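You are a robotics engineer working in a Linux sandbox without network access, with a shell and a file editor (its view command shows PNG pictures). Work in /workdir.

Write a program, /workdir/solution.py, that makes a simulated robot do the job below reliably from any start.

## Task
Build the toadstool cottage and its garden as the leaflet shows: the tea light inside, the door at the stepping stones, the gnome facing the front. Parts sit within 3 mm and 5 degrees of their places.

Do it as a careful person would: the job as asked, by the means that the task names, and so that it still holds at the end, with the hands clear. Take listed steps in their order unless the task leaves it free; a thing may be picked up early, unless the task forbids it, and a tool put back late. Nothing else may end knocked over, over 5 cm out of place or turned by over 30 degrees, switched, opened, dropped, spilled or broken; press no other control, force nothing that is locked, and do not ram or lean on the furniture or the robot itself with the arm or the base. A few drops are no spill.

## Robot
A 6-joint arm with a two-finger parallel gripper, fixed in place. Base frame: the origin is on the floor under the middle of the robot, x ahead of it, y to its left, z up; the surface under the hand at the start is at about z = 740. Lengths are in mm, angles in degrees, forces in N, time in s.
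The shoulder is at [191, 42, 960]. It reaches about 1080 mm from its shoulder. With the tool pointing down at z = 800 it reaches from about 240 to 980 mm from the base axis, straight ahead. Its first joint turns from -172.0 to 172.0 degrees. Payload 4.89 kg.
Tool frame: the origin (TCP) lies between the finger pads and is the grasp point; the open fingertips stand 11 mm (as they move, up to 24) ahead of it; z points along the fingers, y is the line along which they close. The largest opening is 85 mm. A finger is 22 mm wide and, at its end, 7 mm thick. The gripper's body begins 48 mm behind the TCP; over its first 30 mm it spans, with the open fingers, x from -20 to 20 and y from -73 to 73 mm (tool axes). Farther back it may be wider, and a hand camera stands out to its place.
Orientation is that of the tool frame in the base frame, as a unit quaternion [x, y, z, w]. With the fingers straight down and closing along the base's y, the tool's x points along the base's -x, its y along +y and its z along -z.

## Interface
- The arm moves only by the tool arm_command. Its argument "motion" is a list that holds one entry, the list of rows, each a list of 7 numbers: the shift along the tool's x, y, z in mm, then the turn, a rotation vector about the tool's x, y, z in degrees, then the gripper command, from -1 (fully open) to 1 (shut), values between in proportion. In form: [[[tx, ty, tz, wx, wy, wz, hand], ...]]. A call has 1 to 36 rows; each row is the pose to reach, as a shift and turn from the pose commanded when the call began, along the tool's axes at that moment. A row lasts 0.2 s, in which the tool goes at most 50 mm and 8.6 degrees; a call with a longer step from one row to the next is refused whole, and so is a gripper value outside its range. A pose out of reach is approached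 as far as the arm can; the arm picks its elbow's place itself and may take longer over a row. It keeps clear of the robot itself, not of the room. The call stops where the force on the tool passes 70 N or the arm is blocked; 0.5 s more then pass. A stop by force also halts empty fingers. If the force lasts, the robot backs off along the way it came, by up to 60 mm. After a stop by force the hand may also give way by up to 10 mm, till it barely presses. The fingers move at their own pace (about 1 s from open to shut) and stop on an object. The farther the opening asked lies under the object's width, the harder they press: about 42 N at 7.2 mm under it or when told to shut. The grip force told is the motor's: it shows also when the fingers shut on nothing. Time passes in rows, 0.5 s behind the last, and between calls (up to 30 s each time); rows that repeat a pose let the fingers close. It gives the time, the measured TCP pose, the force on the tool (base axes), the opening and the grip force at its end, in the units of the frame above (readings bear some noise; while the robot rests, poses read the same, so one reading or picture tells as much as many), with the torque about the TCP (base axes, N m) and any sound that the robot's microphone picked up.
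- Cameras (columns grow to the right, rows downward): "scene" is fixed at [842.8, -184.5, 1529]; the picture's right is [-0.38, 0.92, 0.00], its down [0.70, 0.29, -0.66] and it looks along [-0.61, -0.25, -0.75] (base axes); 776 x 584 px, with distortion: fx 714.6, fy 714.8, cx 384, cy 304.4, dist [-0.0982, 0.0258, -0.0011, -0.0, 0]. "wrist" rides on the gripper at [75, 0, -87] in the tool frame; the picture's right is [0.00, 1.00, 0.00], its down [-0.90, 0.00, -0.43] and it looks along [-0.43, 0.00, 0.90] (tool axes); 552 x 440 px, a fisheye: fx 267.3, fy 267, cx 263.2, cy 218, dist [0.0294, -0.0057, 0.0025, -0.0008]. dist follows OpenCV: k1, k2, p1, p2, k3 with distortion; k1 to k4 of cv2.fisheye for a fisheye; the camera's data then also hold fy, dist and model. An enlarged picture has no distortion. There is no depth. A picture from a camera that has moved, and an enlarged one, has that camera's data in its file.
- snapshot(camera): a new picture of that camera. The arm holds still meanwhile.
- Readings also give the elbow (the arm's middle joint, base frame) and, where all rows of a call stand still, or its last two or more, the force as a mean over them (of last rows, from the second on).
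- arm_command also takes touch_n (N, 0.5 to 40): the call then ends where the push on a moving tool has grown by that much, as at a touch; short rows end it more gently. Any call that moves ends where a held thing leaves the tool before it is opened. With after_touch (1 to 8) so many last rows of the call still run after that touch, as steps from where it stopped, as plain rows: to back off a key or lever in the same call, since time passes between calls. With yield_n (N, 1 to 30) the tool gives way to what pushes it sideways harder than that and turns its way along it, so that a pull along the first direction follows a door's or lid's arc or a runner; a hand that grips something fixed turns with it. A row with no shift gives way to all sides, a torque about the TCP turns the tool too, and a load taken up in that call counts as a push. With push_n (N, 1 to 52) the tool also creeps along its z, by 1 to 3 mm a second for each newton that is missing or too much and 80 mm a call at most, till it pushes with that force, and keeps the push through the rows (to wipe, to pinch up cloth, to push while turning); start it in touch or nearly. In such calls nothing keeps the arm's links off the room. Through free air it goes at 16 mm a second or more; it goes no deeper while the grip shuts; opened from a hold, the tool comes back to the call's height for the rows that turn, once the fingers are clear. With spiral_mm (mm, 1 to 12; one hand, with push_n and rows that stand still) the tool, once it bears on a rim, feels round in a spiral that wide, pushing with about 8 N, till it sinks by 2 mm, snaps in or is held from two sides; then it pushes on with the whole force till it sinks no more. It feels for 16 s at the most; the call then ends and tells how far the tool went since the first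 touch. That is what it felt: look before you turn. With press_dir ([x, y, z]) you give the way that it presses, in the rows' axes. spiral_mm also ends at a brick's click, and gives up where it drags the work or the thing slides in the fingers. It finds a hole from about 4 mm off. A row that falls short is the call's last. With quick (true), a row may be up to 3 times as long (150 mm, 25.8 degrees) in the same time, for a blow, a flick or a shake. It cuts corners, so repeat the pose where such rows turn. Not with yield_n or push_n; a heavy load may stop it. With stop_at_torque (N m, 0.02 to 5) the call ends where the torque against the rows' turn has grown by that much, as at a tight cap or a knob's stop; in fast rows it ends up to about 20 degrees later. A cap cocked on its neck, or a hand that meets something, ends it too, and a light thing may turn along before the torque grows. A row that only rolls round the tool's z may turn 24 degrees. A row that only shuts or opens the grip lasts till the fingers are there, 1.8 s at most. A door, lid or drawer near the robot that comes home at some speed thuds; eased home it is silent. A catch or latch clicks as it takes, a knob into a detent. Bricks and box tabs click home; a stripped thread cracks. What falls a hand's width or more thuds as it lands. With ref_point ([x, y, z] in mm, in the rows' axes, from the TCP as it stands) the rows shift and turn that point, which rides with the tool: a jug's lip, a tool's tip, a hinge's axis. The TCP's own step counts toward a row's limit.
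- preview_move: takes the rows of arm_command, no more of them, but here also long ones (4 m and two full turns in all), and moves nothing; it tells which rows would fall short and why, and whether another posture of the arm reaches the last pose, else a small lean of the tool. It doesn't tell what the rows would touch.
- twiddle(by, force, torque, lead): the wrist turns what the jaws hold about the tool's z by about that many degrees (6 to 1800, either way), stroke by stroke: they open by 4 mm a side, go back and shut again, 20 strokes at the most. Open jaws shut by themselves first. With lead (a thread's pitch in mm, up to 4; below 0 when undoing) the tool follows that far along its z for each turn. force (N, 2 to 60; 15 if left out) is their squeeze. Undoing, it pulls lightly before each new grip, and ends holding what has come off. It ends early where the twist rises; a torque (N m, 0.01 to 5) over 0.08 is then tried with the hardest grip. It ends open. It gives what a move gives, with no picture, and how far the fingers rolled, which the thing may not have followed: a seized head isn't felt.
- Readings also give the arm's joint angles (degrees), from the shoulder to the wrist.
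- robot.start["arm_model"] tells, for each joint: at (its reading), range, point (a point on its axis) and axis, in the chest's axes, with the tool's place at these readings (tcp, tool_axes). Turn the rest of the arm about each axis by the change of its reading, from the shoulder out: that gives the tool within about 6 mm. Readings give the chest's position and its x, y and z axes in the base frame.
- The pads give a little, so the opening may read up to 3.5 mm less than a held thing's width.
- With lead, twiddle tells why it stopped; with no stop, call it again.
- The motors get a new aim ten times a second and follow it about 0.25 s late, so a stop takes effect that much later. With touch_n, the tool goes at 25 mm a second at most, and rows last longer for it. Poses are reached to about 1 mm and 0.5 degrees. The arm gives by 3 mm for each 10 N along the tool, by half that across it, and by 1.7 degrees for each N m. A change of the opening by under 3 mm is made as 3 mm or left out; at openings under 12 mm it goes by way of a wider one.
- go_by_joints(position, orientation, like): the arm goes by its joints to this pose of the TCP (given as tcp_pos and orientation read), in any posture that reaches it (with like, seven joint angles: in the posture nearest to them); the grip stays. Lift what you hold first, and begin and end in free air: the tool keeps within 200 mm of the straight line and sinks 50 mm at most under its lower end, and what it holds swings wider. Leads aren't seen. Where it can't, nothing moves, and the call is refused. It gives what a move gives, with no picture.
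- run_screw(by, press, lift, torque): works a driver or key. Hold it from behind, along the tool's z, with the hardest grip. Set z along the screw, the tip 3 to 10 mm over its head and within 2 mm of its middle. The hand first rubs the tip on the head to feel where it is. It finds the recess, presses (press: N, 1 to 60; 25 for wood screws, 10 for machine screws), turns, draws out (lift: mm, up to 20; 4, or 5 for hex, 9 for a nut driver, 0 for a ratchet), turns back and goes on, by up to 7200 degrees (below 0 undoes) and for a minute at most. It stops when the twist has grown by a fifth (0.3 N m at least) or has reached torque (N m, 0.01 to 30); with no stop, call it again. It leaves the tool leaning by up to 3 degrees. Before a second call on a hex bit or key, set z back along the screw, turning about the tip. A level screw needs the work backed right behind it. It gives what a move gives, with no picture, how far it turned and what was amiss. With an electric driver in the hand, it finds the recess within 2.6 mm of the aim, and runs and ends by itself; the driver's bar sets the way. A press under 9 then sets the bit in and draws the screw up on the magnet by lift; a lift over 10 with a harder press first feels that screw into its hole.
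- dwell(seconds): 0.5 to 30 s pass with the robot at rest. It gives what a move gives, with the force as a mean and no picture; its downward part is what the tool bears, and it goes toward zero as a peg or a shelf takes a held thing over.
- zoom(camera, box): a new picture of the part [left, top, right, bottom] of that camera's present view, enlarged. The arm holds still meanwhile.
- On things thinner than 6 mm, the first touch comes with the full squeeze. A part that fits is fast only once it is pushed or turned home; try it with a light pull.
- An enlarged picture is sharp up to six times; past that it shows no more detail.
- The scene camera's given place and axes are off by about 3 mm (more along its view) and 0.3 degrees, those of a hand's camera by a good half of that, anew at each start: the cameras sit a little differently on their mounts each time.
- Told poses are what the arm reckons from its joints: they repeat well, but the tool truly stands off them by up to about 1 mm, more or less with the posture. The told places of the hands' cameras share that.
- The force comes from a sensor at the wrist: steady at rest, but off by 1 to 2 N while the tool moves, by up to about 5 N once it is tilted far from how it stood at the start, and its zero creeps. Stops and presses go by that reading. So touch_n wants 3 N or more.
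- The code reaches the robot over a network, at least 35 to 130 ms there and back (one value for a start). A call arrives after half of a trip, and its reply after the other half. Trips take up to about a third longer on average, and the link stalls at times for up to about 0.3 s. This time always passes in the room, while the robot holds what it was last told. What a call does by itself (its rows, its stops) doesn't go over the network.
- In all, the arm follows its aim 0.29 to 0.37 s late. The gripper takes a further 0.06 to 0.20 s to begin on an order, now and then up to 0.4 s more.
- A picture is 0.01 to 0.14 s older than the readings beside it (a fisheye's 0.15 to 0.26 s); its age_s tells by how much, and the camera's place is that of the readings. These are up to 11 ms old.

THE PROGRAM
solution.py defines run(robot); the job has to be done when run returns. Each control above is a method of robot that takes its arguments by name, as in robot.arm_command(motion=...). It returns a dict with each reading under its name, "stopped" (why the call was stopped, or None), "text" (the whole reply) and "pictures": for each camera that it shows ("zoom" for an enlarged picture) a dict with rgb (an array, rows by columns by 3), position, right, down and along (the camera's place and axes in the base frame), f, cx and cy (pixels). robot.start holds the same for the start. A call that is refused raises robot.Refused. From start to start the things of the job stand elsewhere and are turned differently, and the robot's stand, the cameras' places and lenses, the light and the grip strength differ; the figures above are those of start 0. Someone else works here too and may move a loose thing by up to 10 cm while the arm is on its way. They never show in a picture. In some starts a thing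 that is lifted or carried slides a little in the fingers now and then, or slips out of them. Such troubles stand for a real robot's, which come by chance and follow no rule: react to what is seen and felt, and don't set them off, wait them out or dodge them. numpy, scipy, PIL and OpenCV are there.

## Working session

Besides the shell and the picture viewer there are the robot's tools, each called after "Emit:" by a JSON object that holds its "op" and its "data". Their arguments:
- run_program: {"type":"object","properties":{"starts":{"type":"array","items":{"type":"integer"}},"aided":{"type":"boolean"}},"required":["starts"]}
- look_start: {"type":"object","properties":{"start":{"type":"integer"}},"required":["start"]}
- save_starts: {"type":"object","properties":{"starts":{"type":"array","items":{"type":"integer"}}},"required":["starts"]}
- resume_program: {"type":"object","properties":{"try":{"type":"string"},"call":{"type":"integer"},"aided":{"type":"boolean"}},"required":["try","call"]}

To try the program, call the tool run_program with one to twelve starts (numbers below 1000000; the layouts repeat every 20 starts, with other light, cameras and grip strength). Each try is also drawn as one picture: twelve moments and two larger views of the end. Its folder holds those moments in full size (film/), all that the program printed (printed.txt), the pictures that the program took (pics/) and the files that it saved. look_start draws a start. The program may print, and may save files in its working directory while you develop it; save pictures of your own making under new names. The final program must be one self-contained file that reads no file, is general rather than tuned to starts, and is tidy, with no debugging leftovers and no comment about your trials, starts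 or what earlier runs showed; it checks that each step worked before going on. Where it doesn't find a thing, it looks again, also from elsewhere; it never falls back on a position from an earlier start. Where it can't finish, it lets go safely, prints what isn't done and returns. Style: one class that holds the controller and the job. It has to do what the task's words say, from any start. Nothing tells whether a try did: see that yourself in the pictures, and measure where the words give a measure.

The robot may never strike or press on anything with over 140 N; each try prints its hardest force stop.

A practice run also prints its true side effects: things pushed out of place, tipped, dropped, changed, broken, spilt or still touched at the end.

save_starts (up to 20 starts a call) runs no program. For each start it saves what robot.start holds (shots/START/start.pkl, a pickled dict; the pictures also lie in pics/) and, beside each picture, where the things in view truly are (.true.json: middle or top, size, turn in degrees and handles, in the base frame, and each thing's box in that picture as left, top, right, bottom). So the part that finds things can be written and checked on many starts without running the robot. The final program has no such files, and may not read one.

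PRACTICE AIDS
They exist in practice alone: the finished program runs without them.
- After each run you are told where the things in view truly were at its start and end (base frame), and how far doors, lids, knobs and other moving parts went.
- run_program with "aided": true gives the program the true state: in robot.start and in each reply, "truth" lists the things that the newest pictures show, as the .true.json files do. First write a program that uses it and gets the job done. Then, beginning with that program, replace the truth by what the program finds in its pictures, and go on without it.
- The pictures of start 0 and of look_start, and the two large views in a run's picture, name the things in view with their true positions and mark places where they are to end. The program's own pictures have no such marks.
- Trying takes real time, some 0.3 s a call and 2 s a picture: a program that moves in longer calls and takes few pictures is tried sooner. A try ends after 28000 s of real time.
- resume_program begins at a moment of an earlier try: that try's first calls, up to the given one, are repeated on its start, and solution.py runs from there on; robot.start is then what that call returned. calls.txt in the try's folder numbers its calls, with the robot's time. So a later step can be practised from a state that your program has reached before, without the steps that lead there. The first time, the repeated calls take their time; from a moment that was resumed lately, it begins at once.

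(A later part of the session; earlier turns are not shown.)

```bash
cd /workdir; cat src/e_builder.py | sed -n 330,700p
```

```text
        scene = make_view(picture, camera_pose(picture))
        area = chart([scene], [self.hand[:3, 3]], 800)
        tint = sample(scene.tint, project(scene, np.dstack([area.ground, np.full(area.ground.shape[:2], level)])))
        green = cv2.morphologyEx(np.uint8((tint[..., 0] < -0.25) & (tint[..., 1] < -0.4)), cv2.MORPH_OPEN, np.ones((7, 7)))
        count, labels, sizes, _ = cv2.connectedComponentsWithStats(green)
        if count < 2:
            raise RuntimeError("the base plate is not to be seen")
        lawn = labels == 1 + np.argmax(sizes[1:, cv2.CC_STAT_AREA])
        scene.tint -= np.median(tint[lawn], 0) - np.float32(COLOURS["lawn"][:3])
        middle = np.r_[area.ground[lawn].mean(0), level]
        views = self.survey([middle])
        guess = self.find_fixture(chart(views, [middle], 180), Record(shape=self.plate_shape, turns=1), level)
        if guess is None:
            raise RuntimeError("the base plate is not to be seen")
        sides = [guess @ pose(z=-PLATE_THICKNESS, yaw=a) @ pose(y=-180) for a in range(0, 360, 90)]
        self.leaflet = self.find_square([scene, *views], make_leaflet(), sides)
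        if self.leaflet is not None:
            self.fixtures.append((make_leaflet(), self.leaflet))
        self.plate = raised(guess, self.feel_level(apply(guess, (-80, 0, 0))) - level)
        self.floor = self.plate[2, 3] - PLATE_THICKNESS
        self.fixtures.append((self.plate_shape, self.plate))
        self.calibrate()

    def feel_level(self, point):
        above = pose(*point, neutral_yaw(point)) @ pose(z=finger_reach(0))
        self.opening = 0.0
        self.travel(raised(above, 12))
        if self.feel_down(above[2, 3] - 12, 3, above[2, 3] + np.arange(-8, 9, 8)):
            raise RuntimeError("the base plate is not to be felt")
        level = self.hand[2, 3] - finger_reach(0)
        self.move(raised(self.hand, 40))
        return level

    def calibrate(self):
        """Finds how the camera really sits on the hand, from pictures of the plate's holes from all sides."""
        views, hands = [], []
        for turn, u, pitch in ((-90, -105, 0), (-90, 0, 20), (0, 0, 0), (0, -105, -15), (90, 0, 0), (90, -105, 20)):
            point = apply(self.plate, (u, 15, 0))
            view = self.look_from([self.viewpoint(point, neutral_yaw(point) + turn, 12, 200, pitch)], point, 72)
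            if view:
                views.append(view)
                hands.append(self.hand)
        if len(views) < 4:
            raise RuntimeError("the camera cannot get round the base plate")
        terms = np.vstack([np.c_[T[:3, :3], np.eye(3)] for T in hands])
        misses = np.concatenate([(view.camera - T @ self.mount)[:3, 3] for view, T in zip(views, hands)])
        on_hand, self.told_offset = np.linalg.solve(terms.T @ terms + 0.005 * np.eye(6), terms.T @ misses).reshape(2, 3)
        self.mount = shifted(self.mount, on_hand)
        told = [shifted(view.camera, -self.told_offset) for view in views]
        for view, camera in zip(views, told):
            view.camera = camera
        seen = [best_near([view], self.plate_shape, [self.plate], grid(18, 1), 0.7, 200)[1] for view in views]
        terms = np.vstack([np.c_[np.eye(2), -camera[:2, :3]] for camera in told])
        misses = np.concatenate([(T - self.plate)[:2, 3] for T in seen])
        rough = np.linalg.solve(terms.T @ terms + np.diag([0, 0, 0.01, 0.01, 1]), terms.T @ misses)
        plate, error = shifted(self.plate, (*rough[:2], 0)), pose(*rough[2:])
        v = fit_edges(views, body(plate_holes()),
                      lambda v: [inverse(camera @ error @ nudge(v[6:])) @ plate @ nudge(v[:6]) for camera in told],
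                      (10, 10, 0, 0, 0, 2, 3, 3, 4, 0.3, 0.3, 0.3), (3, 3, 2, 1, 0.7, 0.5))
        self.plate[:] = plate @ nudge(v[:6])
        self.mount_error = error @ nudge(v[6:])
        tints = []
        for view, camera in zip(views, told):
            view.camera = camera @ self.mount_error
            points, colours = visible_skin(self.plate_shape, self.plate, view.camera[:3, 3])
            pixels = project(view, apply(self.plate, points[colours == "lawn"]))
            tints.append(sample(view.tint, pixels[in_picture(view, pixels), None])[:, 0])
        self.cast = self.cast + np.median(np.vstack(tints), 0) - COLOURS["lawn"][:3]
        if np.median([rating([view], self.plate_shape, self.plate) for view in views]) < SEEN:
            raise RuntimeError("the holes of the base plate are not clear")

    def assembly(self):
        """The base plate and what is built on it, as one body."""
        parts = [placed(s, inverse(self.plate) @ p.at) for p in self.built() for s in p.kind.shape.solids]
        return body(self.plate_shape.solids + parts)

    def move_assembly(self, T):
        for piece in self.built():
            piece.at = T @ inverse(self.plate) @ piece.at
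        self.plate[:] = T

    def watch_plate(self, point):
        """Follows small shifts of the base plate, from a picture taken past the held piece."""
        view, whole = self.screen([self.photograph(point, 105)], self.plate_shape)[0], self.assembly()
        view.others.append((self.held.piece.kind.shape, view.hand @ self.held.pose))
        sums = lambda T: slide(view, template(whole, T, view.camera[:3, 3], view.others, 400), np.zeros((1, 3)), 0.5)
        T = refine([view], whole, self.plate, (1, 1, 0, 0, 0, 0.4), reaches=(3, 2, 1.2, 0.7))
        edges, share = sums(T)[:2, 0]
        if share > 0.1 and edges < 0.25 * share:
            raise RuntimeError("the base plate is no longer where it was")
        if share > 0.1 and edges > 1.02 * sums(self.plate)[0, 0]:
            self.move_assembly(T)

    def find_plate_again(self):
        whole = self.assembly()
        points = apply(self.plate, [(-130, 40, 0), (30, 40, 0), (-50, 90, 0)])
        area = chart(self.survey(points), points, 220)
        T = self.plate
        if rating(self.screen(area.views, self.plate_shape), whole, T) < SEEN:
            found = self.candidates(area, Record(shape=whole, turns=1), [pose(z=T[2, 3])], 4, self.plate_shape)
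            if not found or found[0][0] < 0.3:
                raise RuntimeError("the base plate is not to be seen")
            T = pose(*found[0][1][:2, 3], T[2, 3], heading(found[0][1]))
        self.move_assembly(refine(area.views, whole, T, (2, 2, 0, 0, 0, 1), reaches=(3, 2, 1.2, 0.7)))

    def kit_points(self, spread=1.0):
        """Points round the base plate from which wide pictures show the whole kit."""
        spots = [(260, 10), (260, 200), (90, 200), (-80, 200), (-240, 190), (-240, 20), (-80, 30), (90, 30)]
        return apply(self.plate, [(spread * u - 50, spread * v, -10) for u, v in spots])

    def find_kit(self):
        """Finds the board, the racks and the pieces, as far as they show in one survey."""
        self.first_views = self.survey(self.kit_points())
        middle = raised(self.plate, -PLATE_THICKNESS)
        board = self.find_square(self.first_views, make_board(), [middle, middle @ pose(yaw=90)])
        self.board = middle if board is None else board
        area = self.kit_chart(self.first_views, self.kit_points())
        for rack in make_racks(self.kinds):
            T = self.find_fixture(area, rack, self.floor)
            if T is not None:
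                self.fixtures.append((rack.bare, T))
                self.slots += [(name, T @ slot) for name, slot in rack.slots]
        self.fixtures.append((make_board(), self.board))
        for name, T in self.slots:
            piece = next(p for p in self.pieces if p.kind.name == name and p.at is None)
            if self.evidence(piece, area.views, T) > 0.4:
                piece.at = T
        self.take_stock(area)
        self.blank_known(self.first_views)

    def blank_known(self, views):
        """Blanks out the known pieces and the mouths of the slots in the views."""
        clouds = [apply(p.at, p.kind.shape.cloud) for p in self.pieces if p.at is not None]
        for name, T in self.slots:
            cloud = self.kinds[name].shape.cloud
            clouds += [apply(T, cloud[cloud[:, 2] < PEG])] * bool(self.kinds[name].slots)
        for view in views:
            blank_out(view, clouds)

    def evidence(self, piece, views, T):
        """How well the wide views show the piece at T."""
        views = self.screen(showing(views, piece.kind.shape, T), piece)
        return best_near(views, piece.kind.shape, [T], grid(1.5, 0.75), 0.35, 200)[0] if views else 0.0

    def take_stock(self, area):
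        """Looks in a chart for the loose pieces whose places are unknown, or no longer hold them."""
        for kind in self.kinds.values():
            for piece in self.loose():
                if piece.kind is kind and (piece.at is None or self.evidence(piece, area.views, piece.at) < 0.2):
                    piece.last = piece.at
                    piece.at = next(iter(self.whereabouts(piece, area)), piece.at)

    def kit_chart(self, views, points, earlier=()):
        """A chart in which the board's rim does not show, and in which finds count the less, the farther they
        lie off the board; none counts behind the leaflet."""
        corners = np.c_[CORNERS * BOARD_HALF, np.zeros(4)]
        rim = [apply(self.board, [a, b, a - (0, 0, BOARD_THICKNESS), b - (0, 0, BOARD_THICKNESS)])
               for k in range(4) for a, b in itertools.pairwise(np.linspace(corners[k - 1], corners[k], 9))]
        for view in views:
            blank_out(view, rim)
        area = chart(views, points, 170, earlier)
        ground = np.dstack([area.ground, area.wanted])
        off_board = (np.abs(apply(inverse(self.board), ground)[..., :2]) - BOARD_HALF).max(-1)
        area.wanted = np.interp(off_board, (30, 100), (1, 0.5)) * ~self.behind_leaflet(ground)
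        return area

    def whereabouts(self, piece, area):
        """Where the piece may be in a chart, the likeliest pose first."""
        def trust(spots):
            return 0.8 ** sum(np.linalg.norm(spots - T[:2, 3], axis=-1) < 20 for T in piece.refuted)

        kind, others = piece.kind, self.bodies(piece)
        area = Record(**{**vars(area), "wanted": area.wanted * trust(area.ground)})
        found = [(self.evidence(piece, area.views, T), T) for T in self.seats(kind)
                 if all(distance(T, U) > 4 for shape, U in others if shape is not self.plate_shape)]
        if area.earlier:
            self.blank_known(area.views)
        for rests, levels, count in (([np.eye(4)], (0,), 3), ([np.eye(4), *kind.lying], (-BOARD_THICKNESS, 0, 15), 10),
                                     (kind.leaning, (0, 15), 10)):
            if max((merit for merit, _ in found), default=0) < 0.6:
                rests = [raised(T, self.floor + level) for T in rests for level in levels]
                found += self.candidates(area, kind, rests, count, piece)
        poses = []
        for merit, T in sorted(found, key=lambda item: -item[0] * trust(item[1][:2, 3])):
            if merit > 0.3 and all(deviation(kind, T, U)[0] > 10 for U in poses):
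                poses.append(T)
        return poses

    def fit(self, piece, views, T, reach):
        """The piece's pose near T, and how well it suits the views."""
        kind, shape = piece.kind, piece.kind.shape
        spin = 6 * bool(kind.turns)

        def freely(near):
            near = refine(views, shape, near, (2, 2, 2.5, 3, 3, spin), near @ pose(*shape.middle), (3, 2, 1.2, 0.7))
            return rating(views, shape, near), near

        self.screen(views, piece)
        if reach:
            T = best_near(views, shape, [T], grid(reach, 1.0), 0.7)[1]
            if kind.turns == 1 or kind.turns and lean(T) > 10:
                turned = [T @ pose(yaw=a) for a in range(0, 360 // kind.turns, 15)]
                T = best_near(views, shape, turned, grid(1, 1), 0.5, 250, 5 if kind.turns == 1 else 1)[1]
        choices, tried = [freely(T)], []
        for near in (T, choices[0][1]):
            for upright in self.stances(kind, near, views[0].camera[:3, 3]) if lean(near) < 20 else ():
                if all(distance(upright, U) > 1 or angle_between(upright, U) > 2 for U in tried):
                    tried.append(upright)
                    upright = refine(views, shape, upright, (1.5, 1.5, 0, 0, 0, spin), reaches=(2, 1.2, 0.6))
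                    choices.append((rating(views, shape, upright) + (0.05 if len(views) > 1 else 0.12), upright))
        if reach and len(views) > 1 and max(merit for merit, _ in choices) < 0.66:
            middle = T @ pose(*shape.middle)
            tilted = [middle @ nudge((0, 0, 0, a, b, 0)) @ inverse(middle) @ T for a, b, _ in grid(24, 12)]
            shifts = np.vstack([grid(8, 2) + (0, 0, z) for z in range(-10, 11, 2)])
            choices.append(freely(best_near(views, shape, tilted, shifts, 1.0)[1]))
        T = max(choices, key=lambda choice: choice[0])[1]
        return T, rating(views, shape, T)

    def behind_leaflet(self, points):
        if self.leaflet is None:
            return np.zeros(np.shape(points)[:-1], bool)
        u, v, _ = np.moveaxis(apply(inverse(self.leaflet), points), -1, 0)
        return (np.abs(u) < LEAFLET_HALF + 5) & (v < 5)

    def doubt(self, piece, T):
        """What a pose loses in merit because it lies within something else, or because nothing bears it."""
        shape = piece.kind.shape
        cloud, centre = apply(T, shape.cloud), apply(T, shape.skin[:, :3].mean(0))
        pieces = [(p.kind.shape, p.at) for p in self.pieces if p is not piece and p.at is not None]
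        sunk = lean(T) > 20 and share_inside(cloud + (0, 0, 3), self.fixtures) > 0.3
        if sunk or share_inside(cloud, pieces) > 0.4 or self.behind_leaflet(centre):
            return 1.0
        touching = (KDTree(self.obstacles(piece)).query(cloud)[0] < 5) | (cloud[:, 2] < self.floor + 4)
        reaches = (cloud[touching] - centre) @ search_pattern(1, 2)[7:].T / 2
        return 0.15 * (reaches.max(0, initial=-99).min() < -8)

    def other_rests(self, piece, views, T):
        """Poses near T that the close views suggest, on whatever there is to bear the piece."""
        kind, middle = piece.kind, apply(T, piece.kind.shape.middle)
        levels = {self.level_under(middle + shift) for shift in grid(30, 15)}
        area = chart(views, [middle], kind.shape.radius + 60)
        area.wanted = np.linalg.norm(area.ground - middle[:2], axis=-1) < kind.shape.radius + 20
        found = self.candidates(area, kind, [raised(U, z) for U in (np.eye(4), *kind.lying) for z in levels], 2, piece)
        if max((merit for merit, _ in found), default=0) < 0.55:
            cloud = self.obstacles(piece)
            top = cloud[np.linalg.norm(cloud[:, :2] - middle[:2], axis=1) < kind.shape.radius, 2].max(initial=self.floor)
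            heights = np.arange(min(levels), top + 6, 12)
            found += self.candidates(area, kind, [raised(U, z) for U in kind.leaning for z in heights], 2, piece)
        return [U for _, U in sorted(found, key=lambda item: -item[0])[:2]]

    def inspect(self, piece, T, reach=8, earlier=()):
        """Looks closely for the piece near T; gives its pose, how well that suits the views, and the views."""
        views, merit = [], 0
        while len(views) < (3 if piece.kind.turns == 1 or lean(T) > 10 else 2):
            view = self.look_closely(piece, T, views)
            if view is None:
                break
            views.append(view)
            T, merit = self.fit(piece, views, T, reach if len(views) == 1 else min(reach, 3))
            if merit < 0.15:
                break
        fits = [(T, merit)]
        seated = merit > 0.52 and any(distance(seat, T) < 3 for seat in self.seats(piece.kind))
        if reach and len(views) > 1 and 0.2 < merit < (0.62 if lean(T) < 1 else 0.7) and not seated:
            fits += [self.fit(piece, views, U, 2) for U in self.other_rests(piece, views, T)]
        sights = [Record(at=U, merit=merit - self.doubt(piece, U) - staleness(earlier, piece.kind.shape, U), views=views)
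                  for U, merit in fits]
        return max(sights, key=lambda sight: sight.merit + 0.04 * (lean(sight.at) < 1) + 0.02 * (sight.at is T))

    def guesses(self, piece):
        """Yields lists of poses to look for the piece at: where it was, near there, then anywhere.

        With each list come the earlier views, if any, in which the piece cannot have been at those poses.
        """
        def round_about(points, earlier):
            return self.whereabouts(piece, self.kit_chart(self.survey(points), points, earlier))[:4], earlier

        if piece.at is not None:
            piece.last, piece.at = piece.at, None
            yield [piece.last], ()
        if piece.last is not None:
            yield round_about([(*piece.last[:2, 3] + d, self.floor) for d in CORNERS * 45], self.first_views)
            yield round_about(self.kit_points(), self.first_views)
        for spread in (1.4, 0.9):
            yield round_about(self.kit_points(spread), ())

    def locate(self, piece):
        """Makes sure where the piece is, searching for it if need be.  Gives the close views of it.

        Where grips have failed, the piece must show more clearly before the search ends.
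        """
        best = Record(worth=0, at=None)
        for poses, earlier in self.guesses(piece):
            for T in poses:
                sight = self.inspect(piece, T, earlier=earlier)
                sight.worth = sight.merit - 0.05 * min(2, sum(distance(hand, sight.at) < 70 for hand in piece.missed))
                if sight.merit > SEEN and sight.worth > best.worth:
                    best = sight
                if sight.merit < SEEN and T is not piece.last:
                    piece.refuted.append(T)
                if best.worth > 0.6:
                    break
            if best.worth > SEEN:
                break
        if best.at is None:
            raise RuntimeError(f"the {piece.kind.name} is not to be found")
        piece.at, piece.refuted = best.at, []
        return best.views

    # ---- handling pieces

    def plan(self, piece, start, places):
        """The best grip with which the piece can be taken at the start and set down at one of the places, or None."""
        kind, others = piece.kind, self.obstacles(piece)
        floors = {id(T): self.level_under(apply(T, kind.shape.middle)) for T in (start, *places)}
        known = {}

        def room(hand, T, grip, lifts):
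            key = (grip.opening, *(hand[:3].round(2).ravel() + 0.0))
            if key not in known:
                known[key] = clearance(others, apply(T, kind.shape.cloud), floors[id(T)], hand, grip, lifts)
            return known[key]

        plans = []
        for grip in grips(kind, start, floors[id(start)]):
            if len(plans) > 5 and grip.cost > sorted(plan.cost for plan in plans)[5]:
                break
            hand = start @ grip.hand
            ends = [T for T in places if lean(T @ grip.hand) <= STEEPEST]
            first = room(hand, start, grip, (0, 20, 45)) if ends else 0
            if first < 1.5:
                continue
            cost = grip.cost + 0.7 * max(0, 6 - first) + abs(wrist_turn(hand)) / 200 + lean(hand) / 40
            cost += 6 * sum(distance(hand, T) < 10 and angle_between(hand, T) < 20 for T in piece.missed)
            swings = [abs(wrist_turn(T @ grip.hand) - wrist_turn(hand)) for T in ends]
            for swing, T in sorted(zip(swings, ends), key=lambda item: item[0]):
                second = room(T @ grip.hand, T, grip, (0, 20, 45, 80))
                if second > 1.5:
                    plans.append(Record(cost=cost + 0.7 * max(0, 6 - second) + swing / 200, grip=grip, place=T))
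                if second > 6:
                    break
        for plan in sorted(plans, key=lambda plan: plan.cost)[:40]:
            hand, end = start @ plan.grip.hand, plan.place @ plan.grip.hand
            if self.in_reach(self.hand, raised(end, 90), end, raised(end, 90)) and self.route(raised(hand, 55), hand):
                return plan
        return None

    def pick(self, piece, grip, views):
        kind = piece.kind
        self.opening = OPEN
        self.travel(raised(piece.at @ grip.hand, 55))
        self.follow([self.hand])
        view = self.photograph(apply(piece.at, kind.shape.middle), kind.shape.radius + 10)
        T, _ = self.fit(piece, [*views, view], piece.at, 0)
        if rating([view], kind.shape, T) < 0.8 * SEEN:
            raise RuntimeError(f"the {kind.name} is no longer where it was")
        if not kind.turns:
            T = T @ pose(yaw=heading(inverse(T) @ piece.at))
        piece.at = T
        hand = T @ grip.hand
        self.set_fingers(grip.opening)
        above = apply(T, kind.shape.cloud)[:, 2].max() - lowest(hand_boxes(grip.opening), hand)
        self.move(raised(hand, min(55, above + 8)))
        piece.missed.append(hand)
        touched = not self.feel_down(hand[2, 3] + 1, 5, (hand[2, 3],))
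        if touched and self.hand[2, 3] > hand[2, 3] + 2.5:
            self.move(raised(hand, 55))
            raise RuntimeError(f"the fingers met something at the {kind.name}")
        if not touched:
            self.settle(hand)
        in_hand = inverse(self.hand) @ T
```

```bash
cd /workdir; cat src/e_builder.py | sed -n '700,$p'
```

```text
        in_hand = inverse(self.hand) @ T
        width = self.close_fingers(kind)
        if not grip.width * (0.35 if kind.soft else 1) - 3.5 < width < grip.width + 3.5:
            self.set_fingers(grip.opening)
            self.move(raised(hand, 55))
            raise RuntimeError(f"the fingers did not close on the {kind.name}")
        piece.missed.pop()
        in_hand[1, 3] -= apply(in_hand, grip.at)[1]
        self.held = Record(piece=piece, grip=grip, width=width, origin=T, first=in_hand, pose=in_hand)
        piece.at = None
        self.held.view = self.look_at_held()
        self.follow([raised(self.hand, z) for z in range(4, 25, 4)], touch_n=10)
        if self.reading["stopped"] and "left the tool" not in self.reading["stopped"]:
            self.feel_down(hand[2, 3], 4)
            piece.missed.append(hand)
            self.release()
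            raise RuntimeError(f"the {kind.name} is stuck")

    def close_fingers(self, kind):
        """Shuts the fingers, lets a soft piece finish giving way, and tells the opening."""
        self.set_fingers(0.0)
        if kind.soft:
            self.note(self.robot.dwell(seconds=2))
        return self.reading["width"]

    def look_at_held(self):
        shape = self.held.piece.kind.shape
        self.follow([self.hand])
        return self.screen([self.photograph(apply(self.hand @ self.held.first, shape.middle), min(shape.radius + 6, 60))])[0]

    def track(self):
        """Looks whether the held piece has slid in the fingers; gives the picture."""
        held, view = self.held, self.look_at_held()
        now = slip(held.view, view, held.piece.kind.shape, held.first)
        if now is not None:
            held.pose = now
        return view

    def hover(self, place, depth):
        """Brings the held piece over a place and measures how it sits between the fingers."""
        held = self.held
        self.travel(raised(place @ inverse(held.pose), depth + 28))
        view = self.track()
        if not held.piece.kind.soft:
            T = view.hand @ held.pose
            pivot = view.hand @ pose(*apply(held.pose, held.grip.at))
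            change = inverse(T) @ refine([view], held.piece.kind.shape, T, (0, 1, 0, 1, 0, 0), pivot, (2, 1.5, 1, 0.6))
            held.first, held.pose = held.first @ change, held.pose @ change

    def height_over(self, place):
        return (self.hand @ self.held.pose - place)[2, 3]

    def insert(self, place, depth, rings):
        """Lowers the held piece that deep into its place, feeling for the opening if need be; tells if it went in."""
        if not self.feel_down(self.hand[2, 3] - self.height_over(place) + depth + 6, 4):
            self.track()
        for offset in search_pattern(0.8, rings):
            goal = shifted(place @ inverse(self.held.pose), offset)
            seat = goal[2, 3]
            self.settle(raised(goal, max(depth + 4, self.hand[2, 3] - seat)))
            for force, highest in ((4, depth), (8, depth - 2), (14, 0)):
                self.feel_down(seat - 3, force, (seat + depth, seat))
                if not 1.2 < self.height_over(place) < highest:
                    break
            felt = self.height_over(place)
            if felt > 1.2:
                self.track()
            if self.height_over(place) < min(2.5, depth / 2):
                return True
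            entered = depth - min(felt, self.height_over(place))
            self.move(raised(self.hand, 4 + (max(entered, -2) if entered > -3 else depth)))
        return False

    def release(self):
        held, self.held = self.held, None
        held.piece.at = self.hand @ held.pose
        self.set_fingers(held.grip.opening)
        self.move(raised(self.hand, 55))

    def set_down(self, place):
        """Puts the held piece down off the base plate: at the place if it goes there, else on a free spot."""
        held = self.held
        foot = apply(place, held.piece.kind.shape.cloud)[:, 2].min()
        spots = [shifted(place, spot[:3, 3] - (*place[:2, 3], foot)) for spot in self.free_spots(held.piece)]
        for T in (place, *spots):
            if self.route(raised(T @ inverse(held.pose), PEG + 28), T @ inverse(held.pose)):
                in_slot = any(distance(slot, T) < 3 for _, slot in self.slots)
                self.hover(T, PEG)
                if self.insert(T, PEG, 2 * in_slot) or T is not place:
                    break
        else:
            self.feel_down(self.floor, 4)
        self.release()

    def goals(self, kind):
        """The poses in which a piece of that kind may end when its turn comes."""
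        return alike(kind, self.place_of(next(s for s in self.steps if s.name == kind.name and not s.piece)))

    def detour(self, piece):
        """A plan that takes the piece to where it can be gripped anew, or None.

        It is stood up if possible, turned much like its goal; else it is laid down where there is room.
        """
        if not self.plan(piece, piece.at, [piece.at]):
            return None
        kind, others, spots, goals = piece.kind, self.bodies(piece), self.free_spots(piece), self.goals(piece.kind)
        slots = [T for name, T in self.slots if name in kind.slots and all(distance(T, U) > 8 for _, U in others)]
        yaws = range(0, 360, 360 // kind.turns if kind.slots and kind.turns > 1 else 30)
        stands = [T @ pose(yaw=yaw) for T in (slots if kind.slots else spots) for yaw in yaws]
        fresh = [T for T in stands if max(deviation(kind, T, piece.at)) > 20]
        for least, most in ((0, 35), (35, 95), (95, 181)):
            plan = self.plan(piece, piece.at, [T for T in fresh if least <= deviation(kind, T, goals[0])[1] < most])
            if plan:
                return plan
        for rest, spot, yaw in itertools.product(rests_from(kind, piece.at)[:3], spots, range(0, 360, 45)):
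            place = spot @ pose(yaw=yaw) @ rest
            plan = self.plan(piece, piece.at, [place])
            if plan and self.plan(piece, place, [*goals, *stands]):
                return plan
        return None

    def blocker(self, piece):
        """The loose piece that is most in the way of gripping this one, or None."""
        everything = self.pieces
        others = [p for p in self.loose() if p is not piece and p.at is not None]
        self.pieces = [*self.built(), piece]
        plan = self.plan(piece, piece.at, self.goals(piece.kind)) or self.detour(piece)
        self.pieces = everything
        if plan is None or not others:
            return None
        boxes, poses = hand_boxes(plan.grip.opening), [raised(piece.at @ plan.grip.hand, z) for z in (0, 20, 45)]
        gaps = [gap(apply(p.at, p.kind.shape.cloud), boxes, poses) for p in others]
        return others[np.argmin(gaps)] if min(gaps) < 4 else None

    def drag(self, piece):
        """Draws a lying piece toward free ground under the shut fingertips; tells whether there was a way to."""
        cloud, others = apply(piece.at, piece.kind.shape.cloud), self.obstacles(piece)
        others = others[others[:, 2] > cloud[:, 2].min() + 3]
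        tree, some = KDTree(others[:, :2]), cloud[thinned(cloud, 100), :2]
        room = lambda shift: np.sqrt(np.minimum(tree.query(some + shift[:2])[0], 25)).mean()
        ways = [way for way in grid(40, 5) if np.all(np.diff([room(way * k / 4) for k in range(5)]) > -0.02)]
        way = max(ways, key=lambda way: room(way) - np.linalg.norm(way) / 200)
        if lean(piece.at) < 45 or room(way) < room(0 * way) + 0.1:
            return False
        middle = apply(piece.at, piece.kind.shape.middle)
        tops = cloud[np.argsort(np.linalg.norm(cloud[:, :2] - middle[:2], axis=1))[:len(cloud) // 8]]
        top = tops[tops[:, 2] > tops[:, 2].max() - 1].mean(0)
        self.opening = 0.0
        for ahead, turn in itertools.product((0, 4), (0, 30, -30, 60, -60, 90, -90, 120, -120, 150, -150)):
            hand = pose(*top + ahead * unit(way), neutral_yaw(top) + turn) @ pose(z=finger_reach(0))
            if gap(others, hand_boxes(0), [hand, raised(hand, 20), raised(hand, 45), shifted(hand, way)]) > 1.5:
                self.travel(raised(hand, 45))
                self.feel_down(hand[2, 3] - 4, 3, (hand[2, 3],))
                pressed = raised(self.hand, -1.5)
                self.follow([pressed, *between(pressed, shifted(pressed, way), 4)], touch_n=14)
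                piece.at = shifted(piece.at, 0.7 * (self.hand - pressed)[:3, 3] * (1, 1, 0))
                self.move(raised(self.hand, 55))
                return True
        return False

    def make_way(self, piece, views):
        """Where a piece cannot go straight to its place: sets it down anew, frees it, or moves what is in the way."""
        self.take_stock(self.kit_chart(self.survey(self.kit_points()), self.kit_points()))
        plan = self.detour(piece)
        if plan is None:
            if self.drag(piece):
                return
            name, piece = piece.kind.name, self.blocker(piece)
            if piece:
                views = self.locate(piece)
                plan = self.detour(piece)
            if plan is None:
                raise RuntimeError(f"there is no room to grip the {name}")
        self.pick(piece, plan.grip, views)
        self.set_down(plan.place)

    def withdraw(self):
        """Lets go of what is held and takes the hand well away from the work."""
        try:
            if self.held:
                self.set_down(self.held.origin)
            self.opening = OPEN
            point = self.hand[:3, 3] if self.plate is None else apply(self.plate, (-50, 130, 230))
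            self.travel(pose(*point, neutral_yaw(point)))
        except (RuntimeError, self.robot.Refused) as trouble:
            print("While withdrawing:", trouble)

    # ---- the steps

    def place_of(self, step):
        """Where the step's piece belongs, given how the pieces that bear it really stand."""
        place = self.plate @ step.place
        if step.hosts and all(host.piece for host in step.hosts):
            top = (0, 0, step.hosts[0].piece.kind.shape.cloud[:, 2].max())
            real = np.array([apply(host.piece.at, top) for host in step.hosts]) @ [1, 1j, 0]
            drawn = np.array([apply(self.plate @ host.place, top) for host in step.hosts]) @ [1, 1j, 0]
            shift = np.mean(real - drawn)
            turn = np.angle(np.sum((real - real.mean()) * np.conj(drawn - drawn.mean())), deg=True)
            place = shifted(place @ pose(yaw=turn), (shift.real, shift.imag, 0))
        return place

    def sits(self, piece, place):
        """Whether the piece stands at the place; the turn of the woolly smoke puff shows only roughly."""
        shift, turn = deviation(piece.kind, piece.at, place)
        return shift < 2.5 and lean(piece.at) < 4 and turn < (20 if piece.kind.name == "smoke puff" else 3.2)

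    def place(self, piece, step):
        """One attempt at a step; tells whether the piece is seen in its place afterward."""
        views = self.locate(piece)
        place = self.place_of(step)
        if self.sits(piece, place):
            return True
        plan = self.plan(piece, piece.at, alike(piece.kind, place))
        if plan is None:
            others = [p for p in self.loose() if p.kind is piece.kind and p is not piece and not p.put_off]
            piece.put_off = bool(others) and distance(piece.at, place) > piece.kind.shape.radius + 60
            if not piece.put_off:
                self.make_way(piece, views)
            return False
        self.pick(piece, plan.grip, views)
        self.hover(plan.place, step.depth)
        self.plate_in_doubt = True
        self.watch_plate(apply(self.plate, (*step.place[:2, 3], 0)))
        place = self.place_of(step) @ inverse(place) @ plan.place
        if not self.insert(place, step.depth, 2):
            raise RuntimeError(f"the {step.name} does not go in")
        self.release()
        sight = self.inspect(piece, place, 0)
        piece.at = sight.at if sight.merit > SEEN else place
        if not (sight.merit > SEEN and self.sits(piece, place)):
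            raise RuntimeError(f"the {step.name} does not sit right")
        self.plate_in_doubt = False
        return True

    def carry_out(self, step):
        for _ in range(TRIES):
            try:
                if self.held:
                    self.set_down(self.held.origin)
                if self.plate_in_doubt:
                    self.find_plate_again()
                    self.plate_in_doubt = False
                piece = min((p for p in self.loose() if p.kind.name == step.name),
                            key=lambda p: (p.put_off, 0 if p.at is None else distance(p.at, self.plate)))
                if self.place(piece, step):
                    step.piece = piece
                    return
            except RuntimeError as trouble:
                print(f"Trying again: {trouble}.")
        raise RuntimeError(f"the {step.name} could not be put in place")


def run(robot):
    CottageBuilder(robot).run()
```

```bash
cd /workdir; sleep 420; tail -n +75 /tmp/o1.txt | cut -c1-200; wc -l /tmp/o2.txt; cat t21.py
```

```text
WRONG 024_start90 ceiling frame [222, 223] 0.47->WRONG 0.54 (3.5 -441.4 795.5|-44 86.9 -44.2) 11s None
WRONG 024_start90 ceiling frame [224, 225] 0.57->WRONG 0.57 (-12.3 -453.3 784.2|-90.3 4.1 83.3) 11s None
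none 024_start90 ceiling frame [226, 227, 228] 0.40->none 0.36 (132.5 -277.4 735.8|179.8 -0.1 -0.1) 16s None
none 024_start90 ceiling frame [229, 230] 0.39->none 0.40 (-23.8 -394.8 746.6|0.2 0 0.0) 10s None
WRONG 024_start90 ceiling frame [239, 240] 0.48->WRONG 0.51 (17.6 -494.1 797.0|61.4 73.7 60.2) 11s None
none 024_start90 ceiling frame [249, 250, 251] 0.45->none 0.43 (-28.8 -455.7 763.0|-160.4 48.5 14.7) 16s None
WRONG 024_start90 ceiling frame [256, 257, 258] 0.52->WRONG 0.52 (29.9 -440.1 776.4|-134.2 45.2 36.2) 18s None
none 024_start90 ceiling frame [259, 260, 261] 0.37->WRONG 0.52 (36.2 -449.2 806.5|163.5 86.9 -16.6) 18s None
none 024_start90 ceiling frame [262, 263] 0.38->WRONG 0.50 (7.9 -473.8 797.9|0.8 83.2 0.6) 12s None
none 024_start90 ceiling frame [264, 265] 0.44->WRONG 0.55 (21.5 -439.8 798.8|-134.5 77.8 44.6) 17s None
none 024_start90 ceiling frame [274, 275, 276] 0.44->WRONG 0.49 (32.5 -515.6 805.2|-29.8 72 67.0) 19s None
WRONG 024_start90 ceiling frame [281, 282] 0.56->WRONG 0.57 (1.3 -468.6 793.4|0.6 85.2 0.3) 12s None
WRONG 024_start90 ceiling frame [283, 284, 285] 0.52->none 0.44 (34.1 -471.6 793.6|-90.1 16.8 89.1) 17s None
WRONG 024_start90 ceiling frame [286, 287, 288] 0.51->none 0.43 (30.1 -442.3 797.1|-176.3 81.9 3.2) 17s None
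WRONG 024_start90 ceiling frame [289, 290] 0.55->WRONG 0.55 (-11.9 -453.8 787.1|-90.6 6 83.2) 11s None
WRONG 024_start90 ceiling frame [299, 300, 301] 0.59->WRONG 0.61 (313.5 -346.5 776.1|-29.1 33.8 44.7) 22s None
none 024_start90 ceiling frame [303, 304, 305] 0.43->none 0.44 (307.7 -305.9 835.1|-3.2 45.1 84.9) 21s None
none 024_start90 ceiling frame [310, 311, 312] 0.40->WRONG 0.53 (403.8 -353 785.8|-33.9 53.4 50.0) 24s None
WRONG 024_start90 ceiling frame [313, 314, 315] 0.59->WRONG 0.59 (445.2 -301.8 774.4|-16.1 30.2 60.2) 16s None
none 024_start90 ceiling frame [316, 317, 318] 0.43->WRONG 0.58 (162.3 -397.8 741.3|81.3 12.8 23.2) 23s None
none 024_start90 ceiling frame [319, 320, 321] 0.38->WRONG 0.54 (159.2 -390.3 731.7|-2.2 3.6 19.1) 23s None
WRONG 024_start90 ceiling frame [323, 324, 325] 0.50->WRONG 0.57 (443.8 -312.4 755.3|8.7 -24.5 68.5) 20s None
WRONG 024_start90 fence [398, 399] 0.52->WRONG 0.52 (330.5 -395.9 751.6|0.4 0.2 0.5) 13s None
Counter({('WRONG', 'none'): 28, ('none', 'none'): 23, ('WRONG', 'WRONG'): 20, ('none', 'WRONG'): 10, ('miss', 'good'): 7, ('miss', 'miss'): 5, ('WRONG', 'good'): 3})
88 /tmp/o2.txt
from reg import *
import time
def stub(b):
    b.hand=pose(300,-500,1000,-70); b.in_reach=lambda *p: max(abs(wrist_turn(T)) for T in p[1:])<WRIST_RANGE
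    b.route=lambda *a: [1]; b.held=None
    b.travel=lambda T: print('     drag from',fmt(T)); b.feel_down=lambda *a: 0; b.move=lambda *a: 0
    b.follow=lambda path,**k: print('     by',(path[-1]-path[0])[:3,3])
    for s in b.steps:
        s.piece=None
    for s in b.steps:
        for p in b.pieces:
            if p.kind.name==s.name and p.at is not None and distance(p.at,b.plate@s.place)<4: s.piece=p
    return b
def show(tag,p,t0): print('  ',tag,'%.0fs'%(time.time()-t0),p and ('cost %.1f'%p.cost,fmt(p.grip.hand),p.grip.opening,fmt(p.place)))
def case(run,i,T=None):
    e=[e for e in events(run) if e['ev']=='fit' and e['views'][-1][0]==i][0]; b=stub(builder(e)); name=e['kind']
    T=A(e['result']) if T is None else T
    piece=min([p for p in b.loose() if p.kind.name==name],key=lambda p:30 if p.at is None else distance(p.at,T)); piece.at=T
    print(run,name,fmt(T))
    t0=time.time(); p=b.plan(piece,T,b.goals(piece.kind)); show('direct',p,t0)
    if p: return b,piece
    t0=time.time(); p=b.detour(piece); show('detour',p,t0)
    if p: return b,piece
    t0=time.time(); print('   drag',b.drag(piece),'%.0fs'%(time.time()-t0)); piece.at=T
    t0=time.time(); o=b.blocker(piece); print('   blocker',o and o.kind.name,'%.0fs'%(time.time()-t0))
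    if o: t0=time.time(); show('its detour',b.detour(o),t0)
    return b,piece
if __name__=='__main__':
    case('021_start12',41); case('021_start13',98); case('021_start19',258); case('021_start9',170,pose(135.8,-544.8,753.9,90.9,-3.8,3.7)); case('021_start4',276)
    case('021_start4',93,pose(487.0,-668.5,756.0,-179.5,18.3,-0.2))
```

```bash
cd /workdir; sleep 300; wc -l /tmp/o2.txt; grep -v -- '->good' /tmp/o2.txt | cut -c1-200; ps aux | grep -c 't30.py'
```

```text
259 /tmp/o2.txt
Counter({'good': 665, 'WRONG': 111, 'none': 79, 'miss': 21})
good 021_start19 fence [243, 244] 0.68->miss -0.32 (380.8 -395.7 750.9|0.1 0.5 0.1) 3s (([ 0., -0., -0.]), 0)
good 021_start19 fence [245, 246] 0.65->miss -0.35 (380.9 -395.6 750.8|0.2 0.2 -0.2) 3s (([ 0., -0., -0.]), 0)
good 021_start19 fence [247, 248] 0.68->miss -0.31 (381.2 -395.9 749.3|0.2 0 0.0) 1s (([ 0., -0.,  0.]), 0)
good 021_start19 fence [249, 250] 0.67->miss -0.35 (381.2 -395.9 749.3|0.2 0 0.0) 1s (([ 0., -0.,  0.]), 0)
good 021_start19 fence [251, 252] 0.66->miss -0.35 (381.1 -395.8 749.3|0.1 0 0.0) 1s (([-0.,  0.,  0.]), 0)
good 021_start19 fence [253, 254] 0.68->miss -0.32 (381.3 -395.6 750.8|0.2 -0.1 0.3) 2s (([-0.,  0., -0.]), 0)
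good 021_start19 fence [255, 256] 0.68->miss -0.32 (381.3 -395.6 750.9|0.2 -0.1 0.3) 1s (([0., 0., 0.]), 0)
good 021_start4 fence [728, 729] 0.58->miss -0.64 (523.9 -792.3 750.5|87.5 -22.3 1.4) 14s (([ 4.,  1., -3.]), 0)
good 021_start9 fence [283, 284] 0.61->WRONG 0.49 (493.4 -780.8 749.3|179.1 3 28.8) 17s (([ 28., -30.,  -5.]), 11)
4
```

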